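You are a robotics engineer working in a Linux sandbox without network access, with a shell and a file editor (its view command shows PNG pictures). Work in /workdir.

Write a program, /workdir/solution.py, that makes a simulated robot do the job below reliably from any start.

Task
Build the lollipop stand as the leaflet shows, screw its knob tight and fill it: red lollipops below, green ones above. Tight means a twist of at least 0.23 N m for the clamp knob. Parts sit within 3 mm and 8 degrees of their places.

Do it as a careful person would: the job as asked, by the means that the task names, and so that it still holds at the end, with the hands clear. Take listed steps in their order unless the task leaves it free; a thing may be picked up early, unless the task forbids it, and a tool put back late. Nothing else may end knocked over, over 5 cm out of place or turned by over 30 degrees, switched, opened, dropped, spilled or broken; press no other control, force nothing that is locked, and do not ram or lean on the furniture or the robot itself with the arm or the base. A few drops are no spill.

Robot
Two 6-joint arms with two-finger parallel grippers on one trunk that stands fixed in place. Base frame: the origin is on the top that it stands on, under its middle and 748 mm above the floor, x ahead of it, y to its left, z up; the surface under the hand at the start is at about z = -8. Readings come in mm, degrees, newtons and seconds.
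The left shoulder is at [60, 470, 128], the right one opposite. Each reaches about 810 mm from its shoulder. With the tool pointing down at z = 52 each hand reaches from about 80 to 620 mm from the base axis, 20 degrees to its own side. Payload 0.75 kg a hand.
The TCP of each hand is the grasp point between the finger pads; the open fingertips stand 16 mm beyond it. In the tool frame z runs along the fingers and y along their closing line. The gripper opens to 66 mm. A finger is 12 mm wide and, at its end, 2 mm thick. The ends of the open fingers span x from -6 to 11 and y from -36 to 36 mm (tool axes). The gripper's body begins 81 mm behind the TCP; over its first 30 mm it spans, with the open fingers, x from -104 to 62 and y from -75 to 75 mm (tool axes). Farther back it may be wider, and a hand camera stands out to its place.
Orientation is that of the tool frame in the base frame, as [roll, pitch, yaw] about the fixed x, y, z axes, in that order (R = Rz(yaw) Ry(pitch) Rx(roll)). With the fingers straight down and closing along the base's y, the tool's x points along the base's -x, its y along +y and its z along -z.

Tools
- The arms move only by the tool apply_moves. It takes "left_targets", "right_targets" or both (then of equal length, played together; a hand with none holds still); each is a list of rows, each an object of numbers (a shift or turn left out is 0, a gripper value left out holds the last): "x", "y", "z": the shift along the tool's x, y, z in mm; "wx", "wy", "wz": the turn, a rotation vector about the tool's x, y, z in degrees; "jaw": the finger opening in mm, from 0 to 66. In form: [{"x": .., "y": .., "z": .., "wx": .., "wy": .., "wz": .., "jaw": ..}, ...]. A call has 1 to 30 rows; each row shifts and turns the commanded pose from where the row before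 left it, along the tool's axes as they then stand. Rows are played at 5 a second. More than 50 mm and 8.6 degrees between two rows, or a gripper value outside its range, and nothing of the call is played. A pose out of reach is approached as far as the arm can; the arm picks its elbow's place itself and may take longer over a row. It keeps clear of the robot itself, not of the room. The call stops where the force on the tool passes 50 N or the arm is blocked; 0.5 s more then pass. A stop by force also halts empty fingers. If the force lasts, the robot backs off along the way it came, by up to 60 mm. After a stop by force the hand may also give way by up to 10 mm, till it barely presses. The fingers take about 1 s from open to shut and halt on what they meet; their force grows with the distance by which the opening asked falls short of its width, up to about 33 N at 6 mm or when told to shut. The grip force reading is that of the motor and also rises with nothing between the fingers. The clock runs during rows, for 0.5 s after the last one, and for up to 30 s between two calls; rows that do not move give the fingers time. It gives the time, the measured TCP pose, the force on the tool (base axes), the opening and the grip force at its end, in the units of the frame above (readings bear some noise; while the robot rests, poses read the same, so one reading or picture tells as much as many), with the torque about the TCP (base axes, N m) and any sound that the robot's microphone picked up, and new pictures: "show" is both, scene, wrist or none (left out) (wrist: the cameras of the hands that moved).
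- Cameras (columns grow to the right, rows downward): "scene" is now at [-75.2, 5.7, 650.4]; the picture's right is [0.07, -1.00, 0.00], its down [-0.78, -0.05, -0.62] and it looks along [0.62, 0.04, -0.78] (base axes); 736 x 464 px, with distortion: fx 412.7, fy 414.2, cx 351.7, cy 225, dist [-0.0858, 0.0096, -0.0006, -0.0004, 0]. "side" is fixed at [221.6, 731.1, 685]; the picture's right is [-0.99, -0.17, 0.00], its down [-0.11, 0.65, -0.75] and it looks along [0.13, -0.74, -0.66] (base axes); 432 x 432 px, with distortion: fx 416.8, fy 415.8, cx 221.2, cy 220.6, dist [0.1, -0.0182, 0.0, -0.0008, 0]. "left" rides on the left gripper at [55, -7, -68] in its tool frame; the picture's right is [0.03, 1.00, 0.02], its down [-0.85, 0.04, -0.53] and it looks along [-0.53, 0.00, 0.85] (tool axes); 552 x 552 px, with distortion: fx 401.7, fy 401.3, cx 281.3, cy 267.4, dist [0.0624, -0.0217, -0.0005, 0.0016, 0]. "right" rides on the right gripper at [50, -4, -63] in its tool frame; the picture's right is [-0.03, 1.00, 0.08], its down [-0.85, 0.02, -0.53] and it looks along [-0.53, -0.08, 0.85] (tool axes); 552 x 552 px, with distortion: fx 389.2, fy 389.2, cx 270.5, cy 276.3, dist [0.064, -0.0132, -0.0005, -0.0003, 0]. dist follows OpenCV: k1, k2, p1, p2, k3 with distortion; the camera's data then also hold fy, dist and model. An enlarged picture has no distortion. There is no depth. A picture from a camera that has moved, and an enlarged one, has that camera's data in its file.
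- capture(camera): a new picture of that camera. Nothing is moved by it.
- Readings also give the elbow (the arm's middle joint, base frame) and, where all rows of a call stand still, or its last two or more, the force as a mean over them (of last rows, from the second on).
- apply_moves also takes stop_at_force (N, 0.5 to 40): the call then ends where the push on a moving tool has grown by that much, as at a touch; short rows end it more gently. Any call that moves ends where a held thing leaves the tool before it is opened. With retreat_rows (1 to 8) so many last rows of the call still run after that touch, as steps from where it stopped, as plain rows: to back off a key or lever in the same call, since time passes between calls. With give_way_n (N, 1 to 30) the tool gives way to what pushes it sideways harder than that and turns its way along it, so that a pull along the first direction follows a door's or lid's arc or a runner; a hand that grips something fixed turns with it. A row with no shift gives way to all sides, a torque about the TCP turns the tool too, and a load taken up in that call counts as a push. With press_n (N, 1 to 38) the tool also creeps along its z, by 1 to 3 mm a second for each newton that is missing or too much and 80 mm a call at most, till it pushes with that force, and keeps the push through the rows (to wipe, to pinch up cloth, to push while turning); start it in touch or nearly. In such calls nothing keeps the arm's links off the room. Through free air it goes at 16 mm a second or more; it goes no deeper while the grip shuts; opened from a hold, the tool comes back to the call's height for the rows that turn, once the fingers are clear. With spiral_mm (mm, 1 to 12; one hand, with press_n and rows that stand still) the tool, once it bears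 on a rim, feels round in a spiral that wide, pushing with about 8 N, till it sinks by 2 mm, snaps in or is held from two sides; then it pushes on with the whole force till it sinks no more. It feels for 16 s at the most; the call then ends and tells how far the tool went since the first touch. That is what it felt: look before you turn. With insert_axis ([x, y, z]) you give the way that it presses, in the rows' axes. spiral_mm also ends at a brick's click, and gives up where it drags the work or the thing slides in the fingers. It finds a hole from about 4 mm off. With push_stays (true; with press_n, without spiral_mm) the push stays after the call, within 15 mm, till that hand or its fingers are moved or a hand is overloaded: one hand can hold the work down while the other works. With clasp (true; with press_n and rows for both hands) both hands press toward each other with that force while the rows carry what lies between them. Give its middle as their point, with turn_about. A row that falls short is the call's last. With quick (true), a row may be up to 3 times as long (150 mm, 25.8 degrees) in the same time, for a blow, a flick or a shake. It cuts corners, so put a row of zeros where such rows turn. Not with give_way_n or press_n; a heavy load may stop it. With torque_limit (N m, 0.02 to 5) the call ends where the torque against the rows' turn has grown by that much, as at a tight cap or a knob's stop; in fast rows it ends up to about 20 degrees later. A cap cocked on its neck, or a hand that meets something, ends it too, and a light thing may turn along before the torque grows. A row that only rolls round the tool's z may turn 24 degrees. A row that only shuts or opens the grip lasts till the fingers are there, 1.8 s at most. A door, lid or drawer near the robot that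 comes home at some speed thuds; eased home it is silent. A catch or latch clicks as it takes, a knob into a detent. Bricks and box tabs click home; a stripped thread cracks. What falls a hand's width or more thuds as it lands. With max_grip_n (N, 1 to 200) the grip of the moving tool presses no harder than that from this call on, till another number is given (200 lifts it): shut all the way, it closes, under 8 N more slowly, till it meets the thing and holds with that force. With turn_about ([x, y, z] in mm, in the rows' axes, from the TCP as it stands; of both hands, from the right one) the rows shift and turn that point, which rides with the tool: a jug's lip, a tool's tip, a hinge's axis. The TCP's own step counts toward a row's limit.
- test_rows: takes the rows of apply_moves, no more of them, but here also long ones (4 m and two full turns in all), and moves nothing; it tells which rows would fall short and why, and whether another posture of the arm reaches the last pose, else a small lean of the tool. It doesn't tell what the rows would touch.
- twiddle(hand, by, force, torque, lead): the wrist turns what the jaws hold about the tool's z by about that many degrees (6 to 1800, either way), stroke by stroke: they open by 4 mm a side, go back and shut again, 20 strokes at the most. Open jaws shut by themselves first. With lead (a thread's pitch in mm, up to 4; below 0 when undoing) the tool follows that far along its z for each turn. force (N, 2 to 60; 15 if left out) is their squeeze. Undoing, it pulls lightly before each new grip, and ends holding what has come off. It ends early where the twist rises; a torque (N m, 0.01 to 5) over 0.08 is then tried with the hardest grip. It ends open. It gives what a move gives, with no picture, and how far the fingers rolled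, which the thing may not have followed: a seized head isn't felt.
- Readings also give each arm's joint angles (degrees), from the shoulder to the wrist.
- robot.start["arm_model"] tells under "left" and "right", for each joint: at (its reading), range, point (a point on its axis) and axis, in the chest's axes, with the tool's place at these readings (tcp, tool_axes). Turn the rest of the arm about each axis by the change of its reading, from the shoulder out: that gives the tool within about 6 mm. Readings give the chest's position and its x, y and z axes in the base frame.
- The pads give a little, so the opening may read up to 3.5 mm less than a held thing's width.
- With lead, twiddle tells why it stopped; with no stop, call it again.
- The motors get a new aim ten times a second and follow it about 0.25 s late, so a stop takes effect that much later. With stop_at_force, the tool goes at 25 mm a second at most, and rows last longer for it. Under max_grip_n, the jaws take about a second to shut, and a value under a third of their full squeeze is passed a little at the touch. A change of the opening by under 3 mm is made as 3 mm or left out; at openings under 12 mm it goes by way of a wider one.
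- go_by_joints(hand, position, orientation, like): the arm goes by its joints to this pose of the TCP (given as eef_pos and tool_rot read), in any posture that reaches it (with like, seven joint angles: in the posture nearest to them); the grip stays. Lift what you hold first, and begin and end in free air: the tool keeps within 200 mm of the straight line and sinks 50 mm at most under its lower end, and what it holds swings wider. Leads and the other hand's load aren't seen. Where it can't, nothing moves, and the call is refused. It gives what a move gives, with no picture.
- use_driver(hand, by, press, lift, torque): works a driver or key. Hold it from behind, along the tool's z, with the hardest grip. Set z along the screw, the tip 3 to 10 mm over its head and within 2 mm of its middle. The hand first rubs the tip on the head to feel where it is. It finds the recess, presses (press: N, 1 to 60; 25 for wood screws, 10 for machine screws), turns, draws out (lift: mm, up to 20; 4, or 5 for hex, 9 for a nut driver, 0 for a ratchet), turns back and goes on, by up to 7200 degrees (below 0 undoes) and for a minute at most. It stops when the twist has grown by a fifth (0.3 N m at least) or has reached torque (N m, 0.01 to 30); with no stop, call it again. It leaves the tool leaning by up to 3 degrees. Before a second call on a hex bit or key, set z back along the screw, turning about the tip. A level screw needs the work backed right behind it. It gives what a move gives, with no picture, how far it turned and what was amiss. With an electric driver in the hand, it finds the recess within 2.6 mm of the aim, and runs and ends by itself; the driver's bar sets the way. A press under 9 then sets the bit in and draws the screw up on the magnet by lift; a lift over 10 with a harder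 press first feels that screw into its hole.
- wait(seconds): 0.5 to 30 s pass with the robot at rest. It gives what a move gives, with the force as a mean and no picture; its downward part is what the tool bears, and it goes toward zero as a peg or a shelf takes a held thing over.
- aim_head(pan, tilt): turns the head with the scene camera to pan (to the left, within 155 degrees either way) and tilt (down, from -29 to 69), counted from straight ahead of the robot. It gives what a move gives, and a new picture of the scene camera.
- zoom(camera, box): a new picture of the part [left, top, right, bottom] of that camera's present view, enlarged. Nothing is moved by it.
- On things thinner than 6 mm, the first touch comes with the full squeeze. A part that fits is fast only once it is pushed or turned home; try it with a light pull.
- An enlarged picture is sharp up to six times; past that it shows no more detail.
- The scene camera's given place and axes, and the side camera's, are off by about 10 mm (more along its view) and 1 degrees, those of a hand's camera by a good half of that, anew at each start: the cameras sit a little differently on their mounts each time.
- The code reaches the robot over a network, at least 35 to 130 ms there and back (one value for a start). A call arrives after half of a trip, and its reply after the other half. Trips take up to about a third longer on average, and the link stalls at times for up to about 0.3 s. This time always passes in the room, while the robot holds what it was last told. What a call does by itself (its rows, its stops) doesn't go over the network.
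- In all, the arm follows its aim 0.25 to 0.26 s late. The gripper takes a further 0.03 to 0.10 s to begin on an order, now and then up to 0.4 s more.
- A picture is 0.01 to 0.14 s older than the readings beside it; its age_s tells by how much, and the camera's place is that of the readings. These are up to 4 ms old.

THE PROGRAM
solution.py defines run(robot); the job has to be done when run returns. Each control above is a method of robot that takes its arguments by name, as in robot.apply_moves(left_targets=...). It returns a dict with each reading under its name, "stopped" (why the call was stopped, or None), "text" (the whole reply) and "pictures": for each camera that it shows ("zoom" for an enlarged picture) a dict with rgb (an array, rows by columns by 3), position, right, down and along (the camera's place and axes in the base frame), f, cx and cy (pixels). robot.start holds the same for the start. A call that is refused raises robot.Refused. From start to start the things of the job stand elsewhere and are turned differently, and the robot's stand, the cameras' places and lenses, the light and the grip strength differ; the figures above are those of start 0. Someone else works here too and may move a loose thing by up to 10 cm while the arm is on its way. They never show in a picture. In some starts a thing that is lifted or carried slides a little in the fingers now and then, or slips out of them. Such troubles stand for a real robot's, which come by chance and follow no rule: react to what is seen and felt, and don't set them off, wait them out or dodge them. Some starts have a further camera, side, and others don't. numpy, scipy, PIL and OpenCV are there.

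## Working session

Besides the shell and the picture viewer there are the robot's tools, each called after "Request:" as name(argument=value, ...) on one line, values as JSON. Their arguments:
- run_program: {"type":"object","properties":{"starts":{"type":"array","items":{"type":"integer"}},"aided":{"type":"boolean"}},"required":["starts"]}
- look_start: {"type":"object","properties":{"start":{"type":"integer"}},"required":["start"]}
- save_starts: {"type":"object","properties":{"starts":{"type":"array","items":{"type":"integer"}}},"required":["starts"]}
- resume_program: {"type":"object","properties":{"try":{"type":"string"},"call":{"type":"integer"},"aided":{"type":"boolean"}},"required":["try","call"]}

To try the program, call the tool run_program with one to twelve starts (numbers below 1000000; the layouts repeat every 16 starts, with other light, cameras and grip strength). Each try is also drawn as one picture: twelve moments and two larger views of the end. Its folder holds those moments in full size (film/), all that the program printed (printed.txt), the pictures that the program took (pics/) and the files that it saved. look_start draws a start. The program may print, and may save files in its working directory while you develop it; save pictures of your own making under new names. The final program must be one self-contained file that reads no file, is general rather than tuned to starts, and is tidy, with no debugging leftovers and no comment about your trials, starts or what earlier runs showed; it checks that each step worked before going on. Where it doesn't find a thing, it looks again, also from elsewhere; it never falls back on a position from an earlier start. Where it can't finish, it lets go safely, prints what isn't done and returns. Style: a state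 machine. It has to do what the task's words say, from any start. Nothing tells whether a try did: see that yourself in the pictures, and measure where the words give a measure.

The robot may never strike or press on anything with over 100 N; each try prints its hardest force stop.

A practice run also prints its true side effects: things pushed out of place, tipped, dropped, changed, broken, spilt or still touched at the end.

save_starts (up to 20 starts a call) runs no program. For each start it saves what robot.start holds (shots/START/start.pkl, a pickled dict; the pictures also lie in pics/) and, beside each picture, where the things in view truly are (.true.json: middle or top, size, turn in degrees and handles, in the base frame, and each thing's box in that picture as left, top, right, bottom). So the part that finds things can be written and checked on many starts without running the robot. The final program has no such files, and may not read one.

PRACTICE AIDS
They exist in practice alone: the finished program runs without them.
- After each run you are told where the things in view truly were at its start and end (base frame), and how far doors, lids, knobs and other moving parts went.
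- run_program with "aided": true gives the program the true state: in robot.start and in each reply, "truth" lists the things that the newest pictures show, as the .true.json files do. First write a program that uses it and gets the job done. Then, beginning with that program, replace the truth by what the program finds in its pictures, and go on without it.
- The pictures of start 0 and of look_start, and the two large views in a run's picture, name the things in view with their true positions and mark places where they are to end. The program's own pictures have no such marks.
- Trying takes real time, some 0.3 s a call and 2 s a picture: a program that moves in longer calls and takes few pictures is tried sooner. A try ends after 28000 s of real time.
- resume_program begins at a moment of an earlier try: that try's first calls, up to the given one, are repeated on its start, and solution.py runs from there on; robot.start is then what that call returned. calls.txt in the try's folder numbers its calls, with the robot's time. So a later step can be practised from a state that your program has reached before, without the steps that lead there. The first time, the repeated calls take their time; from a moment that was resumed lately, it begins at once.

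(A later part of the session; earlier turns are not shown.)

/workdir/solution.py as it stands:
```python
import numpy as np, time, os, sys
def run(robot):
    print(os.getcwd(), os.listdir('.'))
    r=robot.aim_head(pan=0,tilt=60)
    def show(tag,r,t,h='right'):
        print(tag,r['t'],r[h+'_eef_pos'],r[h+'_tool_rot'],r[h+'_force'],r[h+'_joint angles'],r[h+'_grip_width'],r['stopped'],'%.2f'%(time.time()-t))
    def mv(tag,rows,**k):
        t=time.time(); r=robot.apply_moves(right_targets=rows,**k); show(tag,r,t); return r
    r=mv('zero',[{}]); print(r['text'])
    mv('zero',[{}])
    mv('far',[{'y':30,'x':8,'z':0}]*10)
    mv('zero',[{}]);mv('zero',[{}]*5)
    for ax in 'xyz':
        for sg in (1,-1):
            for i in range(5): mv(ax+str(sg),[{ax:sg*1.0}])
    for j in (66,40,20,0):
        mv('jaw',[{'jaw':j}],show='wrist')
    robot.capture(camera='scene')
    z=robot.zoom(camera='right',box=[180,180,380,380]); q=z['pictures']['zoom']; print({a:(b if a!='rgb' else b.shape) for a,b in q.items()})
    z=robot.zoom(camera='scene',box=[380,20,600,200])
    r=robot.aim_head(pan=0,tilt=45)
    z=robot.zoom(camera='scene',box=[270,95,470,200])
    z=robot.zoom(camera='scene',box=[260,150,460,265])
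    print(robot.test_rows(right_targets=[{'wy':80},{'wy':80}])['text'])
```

```bash
cd /workdir; head -48 runs/004_start1/printed.txt | cut -c1-200; ls runs/004_start1/pics/*.png | tail -12 | xargs -n1 basename | tr '\n' ' '; cat > dev/mont.py <<'E'
import cv2,numpy as np,sys
def mont(ims,cols=3,h=460,out='dev/m.png',labels=None):
    ims=[cv2.imread(x) if isinstance(x,str) else x for x in ims]
    ims=[cv2.resize(i,(int(i.shape[1]*h/i.shape[0]),h),interpolation=cv2.INTER_AREA) for i in ims]
    if labels:
        for i,l in zip(ims,labels):
            cv2.putText(i,str(l),(3,14),0,0.45,(0,0,0),3);cv2.putText(i,str(l),(3,14),0,0.45,(255,255,255),1)
    rows=[np.hstack(ims[i:i+cols]) for i in range(0,len(ims),cols)]
    W=max(r.shape[1] for r in rows)
    cv2.imwrite(out,np.vstack([np.pad(r,((0,0),(0,W-r.shape[1]),(0,0))) for r in rows]))
if __name__=='__main__':
    mont(sys.argv[3:],int(sys.argv[1]),int(sys.argv[2]),'/workdir/dev/m.png',[a.split('/')[-1] for a in sys.argv[3:]])
E
python3 dev/mont.py 3 460 $(ls runs/004_start1/pics/*.png | tail -10 | grep -v 009_)
```

```text
/workdir/runs/004_start1 ['.link', 'solution.py', 'printed.txt', 'pics']
zero 2.0 [394.8, -469.4, 202.7] [-180.0, -0.9, 179.9] [1.4, 0.1, 1.2] [0.1, -3.8, 0.0, 99.4, 0.0, 85.4, 0.1] 66.1 None 0.53
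t: 2.0
left_eef_pos: [393.3, 452.5, 287.4]
left_tool_rot: [179.9, -0.8, -179.9]
left_force: [0.3, 0.6, 1.1]
left_mean force: [0.49, -0.32, 0.69]
left_ft_torque: [0.04, 0.1, -0.02]
left_grip_width: 66.1
left_finger_force: 0.0
left_joint angles: [3.1, -3.3, 0.0, 82.5, -0.1, 101.7, 3.1]
left_elbow: [101.9, 468.0, 431.1]
right_eef_pos: [394.8, -469.4, 202.7]
right_tool_rot: [-180.0, -0.9, 179.9]
right_force: [1.4, 0.1, 1.2]
right_mean force: [1.76, -0.06, 1.68]
right_ft_torque: [0.07, 0.07, -0.01]
right_grip_width: 66.1
right_finger_force: 0.0
right_joint angles: [0.1, -3.8, 0.0, 99.4, 0.0, 85.4, 0.1]
right_elbow: [99.1, -470.1, 431.1]
right joints allow a turn about the tool's z of: [170.0, -170.0]
chest position: [0.1, 0.1, 127.9]
chest axes: [[1.0, 0.0, 0.0], [0.0, 1.0, 0.0], [0.0, 0.0, 1.0]]
head pan, tilt: [-0.1, 60.1]
zero 2.9 [394.8, -469.4, 202.7] [-180.0, -0.9, 179.9] [2.0, -0.3, 1.3] [0.1, -3.8, 0.0, 99.4, 0.0, 85.4, 0.1] 66.1 None 0.48
far 5.5 [314.5, -171.6, 201.0] [-179.1, -0.5, -179.8] [-5.9, -7.2, -4.4] [49.6, 7.1, 0.0, 86.3, -0.1, 87.7, 49.4] 66.1 None 1.55
zero 6.3 [314.8, -171.3, 201.4] [-179.2, -0.5, -179.8] [-6.7, -7.4, -4.4] [49.6, 7.2, 0.0, 86.1, -0.1, 87.7, 49.4] 66.1 None 0.49
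zero 8.0 [314.8, -171.3, 201.4] [-179.2, -0.5, -179.8] [-6.1, -6.9, -3.8] [49.6, 7.2, 0.0, 86.1, -0.1, 87.7, 49.4] 66.1 None 1.13
x1 8.8 [314.8, -171.3, 201.4] [-179.2, -0.5, -179.9] [-4.0, -5.1, -2.7] [49.6, 7.2, 0.0, 86.1, -0.1, 87.7, 49.5] 66.1 None 0.48
x1 9.6 [314.8, -171.3, 201.4] [-179.2, -0.5, 180.0] [-2.3, -2.4, -1.7] [49.6, 7.2, 0.0, 86.1, -0.1, 87.7, 49.6] 66.1 None 0.50
x1 10.5 [314.2, -170.8, 201.3] [-179.2, -0.5, 179.9] [-0.2, -0.9, 0.0] [49.7, 7.2, 0.0, 86.1, -0.1, 87.7, 49.8] 66.1 None 0.48
x1 11.3 [312.8, -169.6, 201.3] [-179.1, -0.5, 179.9] [0.9, 0.7, 1.1] [50.0, 7.2, 0.0, 86.1, -0.1, 87.7, 50.0] 66.1 None 0.50
x1 12.1 [312.3, -169.1, 201.3] [-179.1, -0.5, 179.9] [4.0, 4.2, 1.8] [50.1, 7.2, 0.0, 86.1, -0.1, 87.7, 50.1] 66.1 None 0.53
x-1 13.0 [312.3, -169.1, 201.3] [-179.1, -0.5, 179.9] [2.5, 1.9, 1.7] [50.1, 7.2, 0.0, 86.1, -0.1, 87.7, 50.1] 66.1 None 0.81
x-1 13.8 [312.3, -169.2, 201.3] [-179.1, -0.5, 179.9] [0.1, 0.3, -0.5] [50.1, 7.2, 0.0, 86.1, -0.1, 87.7, 50.1] 66.1 None 0.53
x-1 14.6 [312.7, -169.6, 201.3] [-179.1, -0.5, 179.9] [-2.2, -1.3, -0.6] [50.0, 7.2, 0.0, 86.1, -0.1, 87.7, 50.1] 66.1 None 0.50
x-1 15.5 [312.8, -169.6, 201.3] [-179.1, -0.5, 179.9] [-4.3, -4.1, -2.2] [50.0, 7.2, 0.0, 86.1, -0.1, 87.7, 50.0] 66.1 None 0.50
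x-1 16.3 [313.6, -170.2, 201.3] [-179.2, -0.5, 179.9] [-6.3, -5.6, -4.4] [49.9, 7.2, 0.0, 86.1, -0.1, 87.7, 49.9] 66.1 None 0.51
y1 17.1 [313.8, -170.4, 201.1] [-179.1, -0.5, 179.9] [-5.5, -6.6, -3.4] [49.8, 7.2, 0.0, 86.1, -0.1, 87.7, 49.9] 66.1 None 0.51
y1 18.0 [314.7, -169.3, 201.6] [-179.2, -0.5, 179.9] [-6.1, -7.0, -3.9] [49.8, 7.4, 0.0, 85.8, -0.1, 87.8, 49.9] 66.1 None 0.76
y1 18.8 [314.8, -169.2, 201.2] [-179.1, -0.5, 179.9] [-5.4, -7.5, -4.4] [49.8, 7.5, 0.0, 85.7, -0.1, 87.8, 49.9] 66.1 None 0.52
y1 19.6 [315.3, -168.1, 201.3] [-179.1, -0.5, 179.9] [-5.9, -7.2, -5.4] [49.9, 7.7, 0.0, 85.4, -0.1, 87.9, 49.9] 66.1 None 0.52
y1 20.5 [314.7, -166.7, 201.0] [-179.1, -0.5, 179.9] [-5.8, -7.1, -4.7] [50.0, 7.9, 0.0, 85.3, -0.1, 87.9, 50.1] 66.1 None 0.49
y-1 21.3 [314.7, -166.7, 201.0] [-179.1, -0.5, 179.9] [-5.0, -5.3, -3.8] [50.0, 7.9, 0.0, 85.3, -0.1, 87.9, 50.1] 66.1 None 0.50
y-1 22.1 [314.7, -166.7, 201.0] [-179.1, -0.5, 179.9] [-5.3, -5.4, -3.1] [50.0, 7.8, 0.0, 85.3, -0.1, 87.9, 50.1] 66.1 None 0.50
y-1 23.0 [314.7, -166.7, 201.0] [-179.1, -0.5, 179.9] [-0.8, -0.5, -0.6] [50.0, 7.8, 0.0, 85.3, -0.1, 87.9, 50.1] 66.1 None 0.74
y-1 23.8 [315.1, -167.0, 201.1] [-179.1, -0.5, 179.9] [1.5, 2.4, 1.0] [50.0, 7.8, 0.0, 85.3, -0.1, 87.9, 50.0] 66.1 None 0.50
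000_side.png 001_scene.png 043_right.png 044_right.png 045_right.png 046_right.png 048_scene.png 049_zoom.png 050_zoom.png 051_scene.png 052_zoom.png 053_zoom.png 
```

View /workdir/dev/m.png

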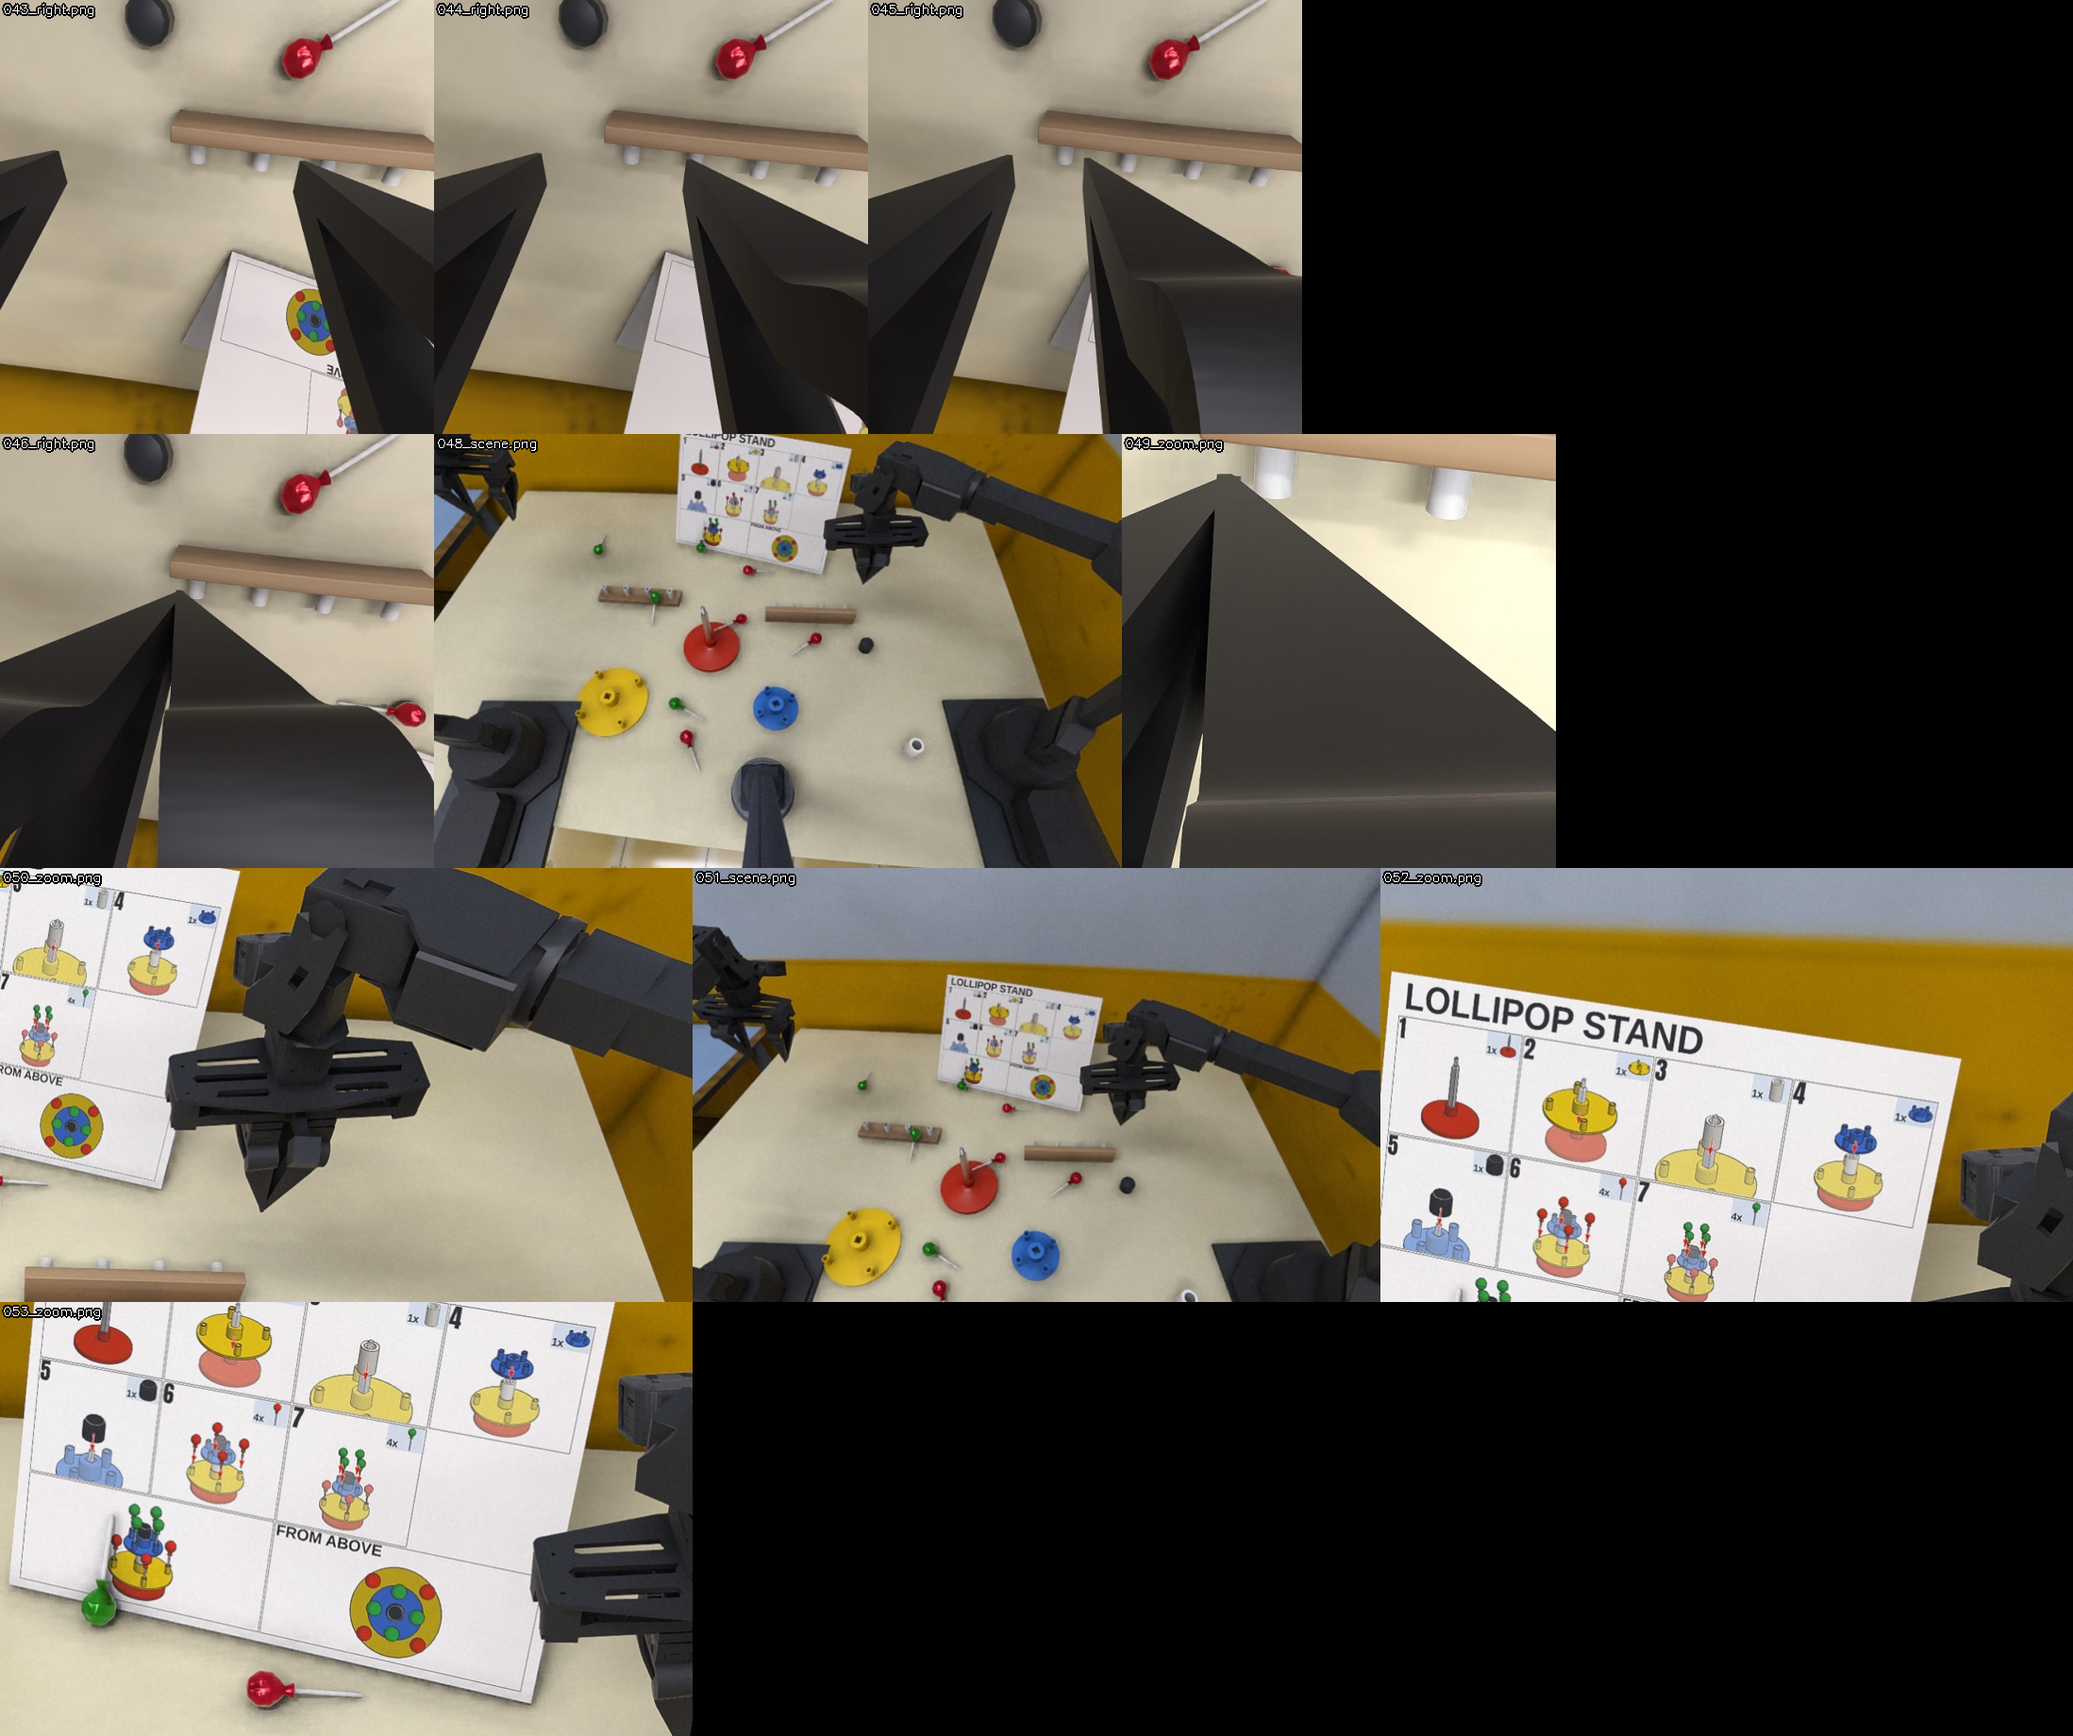

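```bash
cd /workdir; cat > dev/kin.py <<'E'
import numpy as np, time, pickle
from scipy.spatial.transform import Rotation as Rot
D=np.pi/180
def rz(a): c,s=np.cos(a),np.sin(a); return np.array([[c,-s,0],[s,c,0],[0,0,1.]])
def ry(a): c,s=np.cos(a),np.sin(a); return np.array([[c,0,s],[0,1.,0],[-s,0,c]])
def rx(a): c,s=np.cos(a),np.sin(a); return np.array([[1.,0,0],[0,c,-s],[0,s,c]])
def rv(v): return Rot.from_rotvec(v).as_matrix()
SH={'left':np.array([60,470,127.9]),'right':np.array([60,-470,127.9])}
SG={'left':np.array([-1,1,1,-1,1,-1.]),'right':np.ones(6)}
UP=np.array([59.55,0,300.]); FORE=300.; HAND=199.7
LO=np.array([-175,-104,2,-175,-105,-175])*D; HI=np.array([175,70,178,175,126,175])*D
def fk(h,q):
    A=rz(q[0]); B=A@ry(q[1]); C=A@ry(q[1]+q[2]); R=C@rz(q[3])@ry(q[4])@rz(q[5])
    return SH[h]+B@UP+C[:,2]*FORE+R[:,2]*HAND,R
def wrap(a): return (a+np.pi)%(2*np.pi)-np.pi
def ik(h,p,R,flip=False):
    w=p-R[:,2]*HAND-SH[h]; q0=np.arctan2(w[1],w[0]); r=np.hypot(w[0],w[1]); d=np.linalg.norm(w); L=np.linalg.norm(UP); off=np.arctan2(UP[0],UP[2])
    c=(d*d-L*L-FORE**2)/(2*L*FORE)
    if abs(c)>1: return None
    b=np.arccos(c); a=np.arctan2(r,w[2])-np.arctan2(FORE*np.sin(b),L+FORE*c)
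    q1=a-off; q2=b+off
    M=(rz(q0)@ry(q1+q2)).T@R
    q4=np.arccos(np.clip(M[2,2],-1,1)); q3=np.arctan2(M[1,2],M[0,2]); q5=np.arctan2(M[2,1],-M[2,0])
    if flip: q3,q4,q5=wrap(q3+np.pi),-q4,wrap(q5+np.pi)
    return np.array([q0,q1,q2,q3,q4,q5])
def pose(r,h): return np.array(r[h+'_eef_pos']),Rot.from_euler('xyz',r[h+'_tool_rot'],degrees=True).as_matrix()
def joints(r,h): return np.delete(np.array(r[h+'_joint angles']),2)*SG[h]*D
class Arm:
    def __init__(s,robot,h):
        s.robot=robot; s.h=h; s.r=robot.start; s.cmd=pose(s.r,h); s.qc=joints(s.r,h)
    def path(s,qs,**k):
        rows=[]
        for q in qs:
            p,R=fk(s.h,q); d=s.cmd[1].T@(p-s.cmd[0]); w=Rot.from_matrix(s.cmd[1].T@R).as_rotvec()/D
            rows.append(dict(zip(('x','y','z','wx','wy','wz'),map(float,[*d,*w])))); s.cmd=(p,R); s.qc=q
        for i in range(0,len(rows),30):
            s.r=s.robot.apply_moves(**{s.h+'_targets':rows[i:i+30]},**k)
            if s.r['stopped']: print('STOPPED',s.r['stopped'])
        return s.r
    def go(s,q,**k):
        n=1
        while True:
            qs=[s.qc+(q-s.qc)*t for t in np.linspace(0,1,n+1)]; P=[fk(s.h,x) for x in qs]
            if all(np.linalg.norm(a[0]-b[0])<40 and Rot.from_matrix(a[1].T@b[1]).magnitude()<8*D for a,b in zip(P,P[1:])) and np.abs(q-s.qc).max()/n<10*D: break
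            n+=1
        return s.path(qs[1:],**k)
    def jaw(s,j,**k):
        s.r=s.robot.apply_moves(**{s.h+'_targets':[{'jaw':j}]},**k); return s.r
E
cat dev/kin.py > solution.py; cat >> solution.py <<'E'
np.set_printoptions(precision=2,suppress=True,linewidth=200)
def run(robot):
    rng=np.random.default_rng(1)
    log=[]
    r=robot.aim_head(pan=0,tilt=60)
    A={h:Arm(robot,h) for h in SH}
    park=np.array([0,-25,90,0,100,0])*D
    for h in A:
        q=A[h].qc.copy(); q[1:5]=park[1:5]; A[h].go(q); A[h].go(park)
    r=robot.capture(camera='scene'); log.append(('scene',None,None,r))
    for h,a in A.items():
        s=1 if h=='left' else -1
        a.go(ik(h,np.array([300,s*100,240.]),ry(np.pi)))
        if h=='right':
          for j in range(6):
            for st in [0.25]*6+[-0.25]*8:
                q=a.qc.copy(); q[j]+=st*D*(1 if j<3 else 2); r=a.go(q)
                log.append(('fric',h,a.qc,r))
        n=0
        while n<36:
            p=np.array([rng.uniform(180,430),s*rng.uniform(-60,420),rng.uniform(120,300)])
            R=rv(np.array([np.cos(t:=rng.uniform(0,6.28)),np.sin(t),0])*rng.uniform(0,65)*D)@rz(rng.uniform(0,6.28))@ry(np.pi)
            q=ik(h,p,R)
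            if q is None or (q<LO+8*D).any() or (q>HI-8*D).any() or q[4]<20*D or abs(q[3])>120*D or abs(q[0])>85*D: continue
            pts=p+np.array([[x,y,z] for x in(-104,62) for y in(-75,75) for z in(-81,-150)]+[[0,0,16],[0,0,-200]])@R.T
            if pts[:,2].min()<(190 if s*p[1]<330 else 100) or pts[:,0].max()>510 or np.hypot(pts[:,0],pts[:,1]).min()<130: continue
            if np.hypot(pts[:,0]-60,pts[:,1]-s*470).min()<170 or (pts[:,2].min()<190 and (s*pts[:,1]).min()<230): continue
            d=R@[-0.3,0,0.95]; c=p+R@[55,0,-68]
            if d[2]>-0.4: continue
            g=c-d*c[2]/d[2]
            if not(150<g[0]<500 and abs(g[1])<280): continue
            n+=1
            mid=(a.qc+q)/2; mid[1]-=12*D
            a.go(mid); a.go(q); r=a.jaw(66,show='wrist'); log.append(('pose',h,a.qc,r))
        a.go(park)
    pickle.dump(log,open('log.pkl','wb'))
E
```

```text
(no output)
```

Request:
run_program(starts=[3,14,6], aided=true)

```text
start 3: the program ran to its end; ended at 485 s after 310 calls; force stops 0; side effects: none; picture: runs/005_start3/film.png
truly, at the start (base frame, mm): large tier middle [135.0, 247.0, 8.0], turned -16.0 degrees; small tier middle [233.0, -121.0, 8.0], turned -7.0 degrees; spacer sleeve middle [93.0, -101.0, 14.0], turned 22.0 degrees; red lollipop middle [409.0, 348.0, 2.0], turned -150.0 degrees; green lollipop middle [112.0, 61.0, 2.0], turned 149.0 degrees; green lollipop middle [338.0, 161.0, 2.0], turned 38.0 degrees; red lollipop middle [331.0, 9.0, 2.0], turned -91.0 degrees; green lollipop middle [319.0, -315.0, 2.0], turned -17.0 degrees; red lollipop middle [424.0, 102.0, 2.0], turned 109.0 degrees; green lollipop middle [367.0, -308.0, 2.0], turned -123.0 degrees; red lollipop middle [201.0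, -387.0, 2.0], turned -12.0 degrees; clamp knob middle [397.0, -91.0, 8.0], turned -134.0 degrees; lollipop stand foot middle [237.0, 30.0, 67.0], turned -42.0 degrees; lollipop holder middle [335.0, -171.0, 12.0], turned -86.0 degrees; lollipop holder middle [361.0, 257.0, 12.0], turned -69.0 degrees; leaflet middle [594.0, 57.0, 120.0], turned -86.0 degrees
truly, at the end (base frame, mm): large tier middle [135.0, 247.0, 8.0], turned -16.0 degrees; small tier middle [233.0, -121.0, 8.0], turned -7.0 degrees; spacer sleeve middle [93.0, -101.0, 14.0], turned 22.0 degrees; red lollipop middle [409.0, 348.0, 2.0], turned -150.0 degrees; green lollipop middle [112.0, 61.0, 2.0], turned 149.0 degrees; green lollipop middle [338.0, 161.0, 2.0], turned 38.0 degrees; red lollipop middle [331.0, 9.0, 2.0], turned -91.0 degrees; green lollipop middle [319.0, -315.0, 2.0], turned -17.0 degrees; red lollipop middle [424.0, 102.0, 2.0], turned 109.0 degrees; green lollipop middle [367.0, -308.0, 2.0], turned -123.0 degrees; red lollipop middle [201.0, -387.0, 2.0], turned -12.0 degrees; clamp knob middle [397.0, -91.0, 8.0], turned -134.0 degrees; lollipop holder middle [361.0, 257.0, 12.0], turned -69.0 degrees

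start 14: the program ran to its end; ended at 471 s after 310 calls; force stops 0; side effects: none; picture: runs/005_start14/film.png
truly, at the start (base frame, mm): large tier middle [152.0, 193.0, 5.0], turned 151.0 degrees; small tier middle [182.0, -217.0, 5.0], turned -100.0 degrees; spacer sleeve middle [451.0, -361.0, 12.0], turned 25.0 degrees; red lollipop middle [226.0, 143.0, 0.0], turned -70.0 degrees; green lollipop middle [453.0, 68.0, 0.0], turned 52.0 degrees; green lollipop middle [344.0, 153.0, 0.0], turned -9.0 degrees; red lollipop middle [324.0, -88.0, 0.0], turned -88.0 degrees; green lollipop middle [477.0, -3.0, 0.0], turned -146.0 degrees; red lollipop middle [441.0, -94.0, 0.0], turned 117.0 degrees; green lollipop middle [562.0, -119.0, 4.0], turned 15.0 degrees; red lollipop middle [386.0, -433.0, 0.0], turned 84.0 degrees; clamp knob middle [494.0, -71.0, 5.0], turned -64.0 degrees; lollipop holder middle [405.0, 218.0, 10.0], turned -94.0 degrees; lollipop holder middle [392.0, -211.0, 10.0], turned -84.0 degrees; lollipop stand foot middle [297.0, 3.0, 65.0], turned -131.0 degrees; leaflet middle [659.0, -42.0, 131.0], turned -79.0 degrees
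truly, at the end (base frame, mm): large tier middle [152.0, 193.0, 5.0], turned 151.0 degrees; small tier middle [182.0, -217.0, 5.0], turned -100.0 degrees; spacer sleeve middle [451.0, -361.0, 12.0], turned 25.0 degrees; red lollipop middle [226.0, 143.0, 0.0], turned -70.0 degrees; green lollipop middle [453.0, 68.0, 0.0], turned 52.0 degrees; green lollipop middle [344.0, 153.0, 0.0], turned -9.0 degrees; red lollipop middle [324.0, -88.0, 0.0], turned -88.0 degrees; green lollipop middle [477.0, -3.0, 0.0], turned -146.0 degrees; red lollipop middle [441.0, -94.0, 0.0], turned 117.0 degrees; green lollipop middle [562.0, -119.0, 4.0], turned 15.0 degrees; red lollipop middle [386.0, -433.0, 0.0], turned 84.0 degrees; clamp knob middle [494.0, -71.0, 5.0], turned -64.0 degrees; lollipop holder middle [392.0, -211.0, 10.0], turned -84.0 degrees

start 6: the program ran to its end; ended at 469 s after 310 calls; force stops 0; side effects: none; picture: runs/005_start6/film.png
truly, at the start (base frame, mm): large tier middle [233.0, 160.0, 8.0], turned 170.0 degrees; small tier middle [204.0, -205.0, 8.0], turned 130.0 degrees; spacer sleeve middle [359.0, -303.0, 14.0], turned 18.0 degrees; red lollipop middle [510.0, 224.0, 2.0], turned -35.0 degrees; green lollipop middle [408.0, 185.0, 6.0], turned 12.0 degrees; green lollipop middle [193.0, -59.0, 2.0], turned -47.0 degrees; red lollipop middle [467.0, 52.0, 2.0], turned 25.0 degrees; green lollipop middle [552.0, -233.0, 2.0], turned 127.0 degrees; red lollipop middle [162.0, 1.0, 2.0], turned 58.0 degrees; green lollipop middle [447.0, -80.0, 2.0], turned 24.0 degrees; red lollipop middle [226.0, -322.0, 2.0], turned -100.0 degrees; clamp knob middle [371.0, -438.0, 8.0], turned -94.0 degrees; lollipop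 stand foot middle [329.0, -78.0, 66.0], turned -128.0 degrees; lollipop holder middle [432.0, -268.0, 12.0], turned -83.0 degrees; lollipop holder middle [400.0, 97.0, 15.0], turned -156.0 degrees; leaflet middle [689.0, -52.0, 136.0], turned -87.0 degrees
truly, at the end (base frame, mm): large tier middle [233.0, 160.0, 8.0], turned 170.0 degrees; small tier middle [204.0, -205.0, 8.0], turned 130.0 degrees; spacer sleeve middle [359.0, -303.0, 14.0], turned 18.0 degrees; red lollipop middle [510.0, 224.0, 2.0], turned -35.0 degrees; green lollipop middle [408.0, 185.0, 6.0], turned 12.0 degrees; green lollipop middle [193.0, -59.0, 2.0], turned -47.0 degrees; red lollipop middle [467.0, 52.0, 2.0], turned 25.0 degrees; green lollipop middle [552.0, -233.0, 2.0], turned 127.0 degrees; red lollipop middle [162.0, 1.0, 2.0], turned 58.0 degrees; green lollipop middle [447.0, -80.0, 2.0], turned 24.0 degrees; red lollipop middle [226.0, -322.0, 2.0], turned -100.0 degrees; clamp knob middle [371.0, -438.0, 8.0], turned -94.0 degrees; lollipop holder middle [432.0, -268.0, 12.0], turned -83.0 degrees
```

```bash
cd /workdir; ls -la --time-style=full-iso runs/005_start*/{log.pkl,solution.py} | cut -c24-; df -h . | tail -1; du -sh runs; cat > dev/a1.py <<'E'
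from kin import *
np.set_printoptions(precision=2,suppress=True,linewidth=200)
for st in (3,14,6):
    log=pickle.load(open(f'../runs/005_start{st}/log.pkl','rb'))
    F=[l for l in log if l[0]=='fric']
    for j in range(6):
        print(st,j,np.array([(ik(h,*pose(r,h))-qc)[j]/D for _,h,qc,r in F[14*j:14*j+14]]))
    for h in SH:
        E=np.array([(ik(h,*pose(r,h))-qc)/D for t,hh,qc,r in log if t=='pose' and hh==h]); print(h,'track',E.mean(0),E.std(0),np.abs(E).max(0))
        E=np.array([(ik(h,*pose(r,h))-joints(r,h))/D for t,hh,qc,r in log if t=='pose' and hh==h]); print(h,'ik-read',E.mean(0),E.std(0))
E
cd dev; python3 a1.py
```

```text
t 67548796 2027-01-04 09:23:03.595086989 +0000 runs/005_start14/log.pkl
t     4503 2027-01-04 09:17:22.060517975 +0000 runs/005_start14/solution.py
t 67552183 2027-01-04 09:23:18.643087539 +0000 runs/005_start3/log.pkl
t     4503 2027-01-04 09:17:22.868323456 +0000 runs/005_start3/solution.py
t 67550251 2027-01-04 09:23:05.675087065 +0000 runs/005_start6/log.pkl
t     4503 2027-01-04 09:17:22.578283214 +0000 runs/005_start6/solution.py
/dev/vda        252G  1.8G   80G   3% /
313M	runs
3 0 [-0.3  -0.17 -0.41 -0.37 -0.31 -0.31 -0.01  0.07  0.02 -0.1  -0.05  0.11  0.15  0.03]
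3 1 [-0.37 -0.62 -0.68 -0.25 -0.5  -0.77 -0.52 -0.27 -0.    0.3   0.49  0.81  1.01  1.  ]
3 2 [ 0.19  0.4   0.71  0.39  0.14 -0.11  0.19  0.43  0.39  0.38  0.38  0.67  0.89  0.58]
3 3 [-0.19 -0.14 -0.02 -0.16 -0.29 -0.29  0.39  0.49  0.49  0.45  0.34  0.33  0.3   0.23]
3 4 [ 0.06 -0.47 -0.5  -0.09 -0.67 -0.33  0.17  0.05 -0.17  0.31  0.07 -0.24  0.26  0.05]
3 5 [-0.29 -0.08 -0.27 -0.37 -0.36 -0.06  0.21  0.    0.08  0.27  0.37  0.08  0.28 -0.  ]
left track [ 0.03 -0.07 -0.33  0.09  0.17 -0.13] [0.17 0.4  0.56 0.28 0.41 0.26] [0.43 0.92 1.64 0.59 1.28 0.65]
left ik-read [-0.   -0.01 -0.02 -0.01 -0.   -0.06] [0.03 0.04 0.06 0.04 0.06 0.04]
right track [-0.23 -0.31  0.14  0.29  0.01 -0.23] [0.26 0.58 0.93 0.32 0.5  0.38] [1.03 1.64 4.01 0.98 2.18 1.01]
right ik-read [ 0.01 -0.   -0.02 -0.01  0.    0.05] [0.04 0.04 0.06 0.06 0.06 0.05]
14 0 [-0.19 -0.22 -0.17 -0.17  0.01 -0.12  0.16  0.24  0.18  0.23  0.32  0.36  0.08  0.08]
14 1 [-0.28 -0.37 -0.54 -0.33 -0.44 -0.15  0.31  0.57  0.82  1.07  0.94  1.08  0.94  1.27]
14 2 [-0.13  0.11 -0.08 -0.13  0.01 -0.22  0.17  0.36  0.48  0.73  0.64  0.87  0.63  0.38]
14 3 [-0.55 -0.3  -0.21 -0.21 -0.12 -0.03  0.3   0.13  0.32  0.17  0.08 -0.   -0.01  0.18]
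14 4 [-0.55 -0.69 -0.67 -0.56 -0.59 -0.55 -0.05 -0.07  0.32  0.32  0.15  0.21  0.06  0.18]
14 5 [-0.13 -0.34 -0.34 -0.33 -0.34 -0.02  0.37  0.05  0.27  0.37  0.27  0.26  0.35  0.25]
left track [ 0.1  -0.19 -0.22 -0.    0.13  0.04] [0.18 0.32 0.5  0.32 0.36 0.33] [0.61 0.85 1.49 0.9  1.36 0.87]
left ik-read [ 0.01  0.    0.   -0.01  0.01 -0.04] [0.03 0.05 0.08 0.05 0.07 0.05]
right track [-0.07 -0.17 -0.1   0.05  0.11 -0.11] [0.21 0.63 0.96 0.29 0.5  0.38] [0.61 2.12 4.47 0.89 2.08 1.05]
right ik-read [ 0.01  0.   -0.02 -0.02  0.02  0.06] [0.04 0.06 0.09 0.05 0.08 0.05]
6 0 [-0.13 -0.03 -0.17 -0.16 -0.06 -0.08  0.15  0.13  0.11  0.24  0.2   0.08  0.19  0.25]
6 1 [-0.79 -1.03 -0.71 -0.65 -0.59 -0.67 -0.37 -0.11  0.11  0.34  0.61  0.85  0.66  0.58]
6 2 [ 0.12  0.37  0.11 -0.07 -0.22 -0.03  0.27  0.52  0.57  0.35  0.61  0.36  0.38  0.64]
6 3 [-0.28 -0.28 -0.19 -0.18 -0.18 -0.18  0.13  0.18  0.18  0.31  0.31  0.16  0.3   0.35]
6 4 [-0.15 -0.54 -0.32  0.11 -0.38 -0.34  0.17  0.31  0.24  0.35  0.51  0.37  0.18  0.14]
6 5 [-0.1  -0.2  -0.32 -0.32 -0.42 -0.11  0.09  0.39  0.38  0.11  0.4   0.4   0.11  0.41]
left track [ 0.08 -0.13 -0.24  0.03  0.11  0.  ] [0.17 0.35 0.51 0.28 0.35 0.33] [0.48 0.68 1.46 0.67 0.93 0.77]
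left ik-read [-0.   -0.   -0.02 -0.    0.01 -0.05] [0.04 0.05 0.08 0.06 0.07 0.04]
right track [-0.16 -0.4   0.14  0.15  0.04 -0.2 ] [0.23 0.43 0.53 0.3  0.35 0.35] [0.99 1.2  1.45 0.87 0.79 1.08]
right ik-read [-0.    0.01 -0.04 -0.02  0.02  0.07] [0.04 0.06 0.1  0.06 0.08 0.05]
```

```bash
cd /workdir/dev; cat > a2.py <<'E'
import numpy as np,cv2,json,glob,pickle
np.set_printoptions(precision=2,suppress=True,linewidth=200)
from collections import defaultdict
S=defaultdict(list)
for s in range(16):
    if s==10: continue
    d=pickle.load(open(f'../shots/{s}/start.pkl','rb'))
    from kin import pose
    o=[]
    for h in('left','right'):
        p,R=pose(d,h); c=d['pictures'][h]; o+=[R.T@(c['position']-p),R.T@c['along'],c['f'],c['rgb'].shape[:2],c['model']]
    c=d['pictures']['scene']
    print(s,*o,c['f'],c['dist'][0],c['model'],d['head pan, tilt'])
    for cam in('scene','left','right'):
        im=d['pictures'][cam]['rgb']
        for t in json.load(open(f'../shots/{s}/pics/000_{cam}.true.json'))['things']:
            l,tp,r,b=t['box']; c=im[max(tp,0):b,max(l,0):r].reshape(-1,3).astype(float)+1
            if len(c)<50: continue
            sat=1-c.min(1)/c.max(1); n=t['name']
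            R_,G,B=c.T
            m={'red lollipop':(R_>1.8*G),'green lollipop':(G>1.3*R_),'large tier':(B<.6*G),'small tier':B>1.4*R_,'lollipop stand foot':R_>1.8*G,'lollipop holder':(sat>.35)&(R_>G)&(R_<1.8*G)}.get(n)
            if m is None: continue
            m&=c.max(1)>40
            if m.sum()>20: S[n].append([*np.median(c[m],0)])
for n,v in S.items():
    v=np.array(v); 
    print(n,len(v),'max',np.percentile(v.max(1),[0,50,100]),'r/g',np.percentile(v[:,0]/v[:,1],[0,10,50,90,100]),'b/g',np.percentile(v[:,2]/v[:,1],[0,10,50,90,100]),'b/r',np.percentile(v[:,2]/v[:,0],[0,50,100]))
E
python3 a2.py; python3 mont.py 4 380 $(ls ../runs/005_start14/pics/*_left.png | sed -n '2,9p')
```

```text
0 [ 56.8   -6.36 -68.69] [-0.53 -0.    0.85] 401.7 (552, 552) radial [ 50.57  -5.61 -62.88] [-0.53 -0.09  0.85] 389.2 (552, 552) radial 412.7 -0.0858 radial [3.8, 51.5]Traceback (most recent call last):
  File "/workdir/dev/a2.py", line 17, in <module>
    l,tp,r,b=t['box']; c=im[max(tp,0):b,max(l,0):r].reshape(-1,3).astype(float)+1
             ~^^^^^^^
KeyError: 'box'
```

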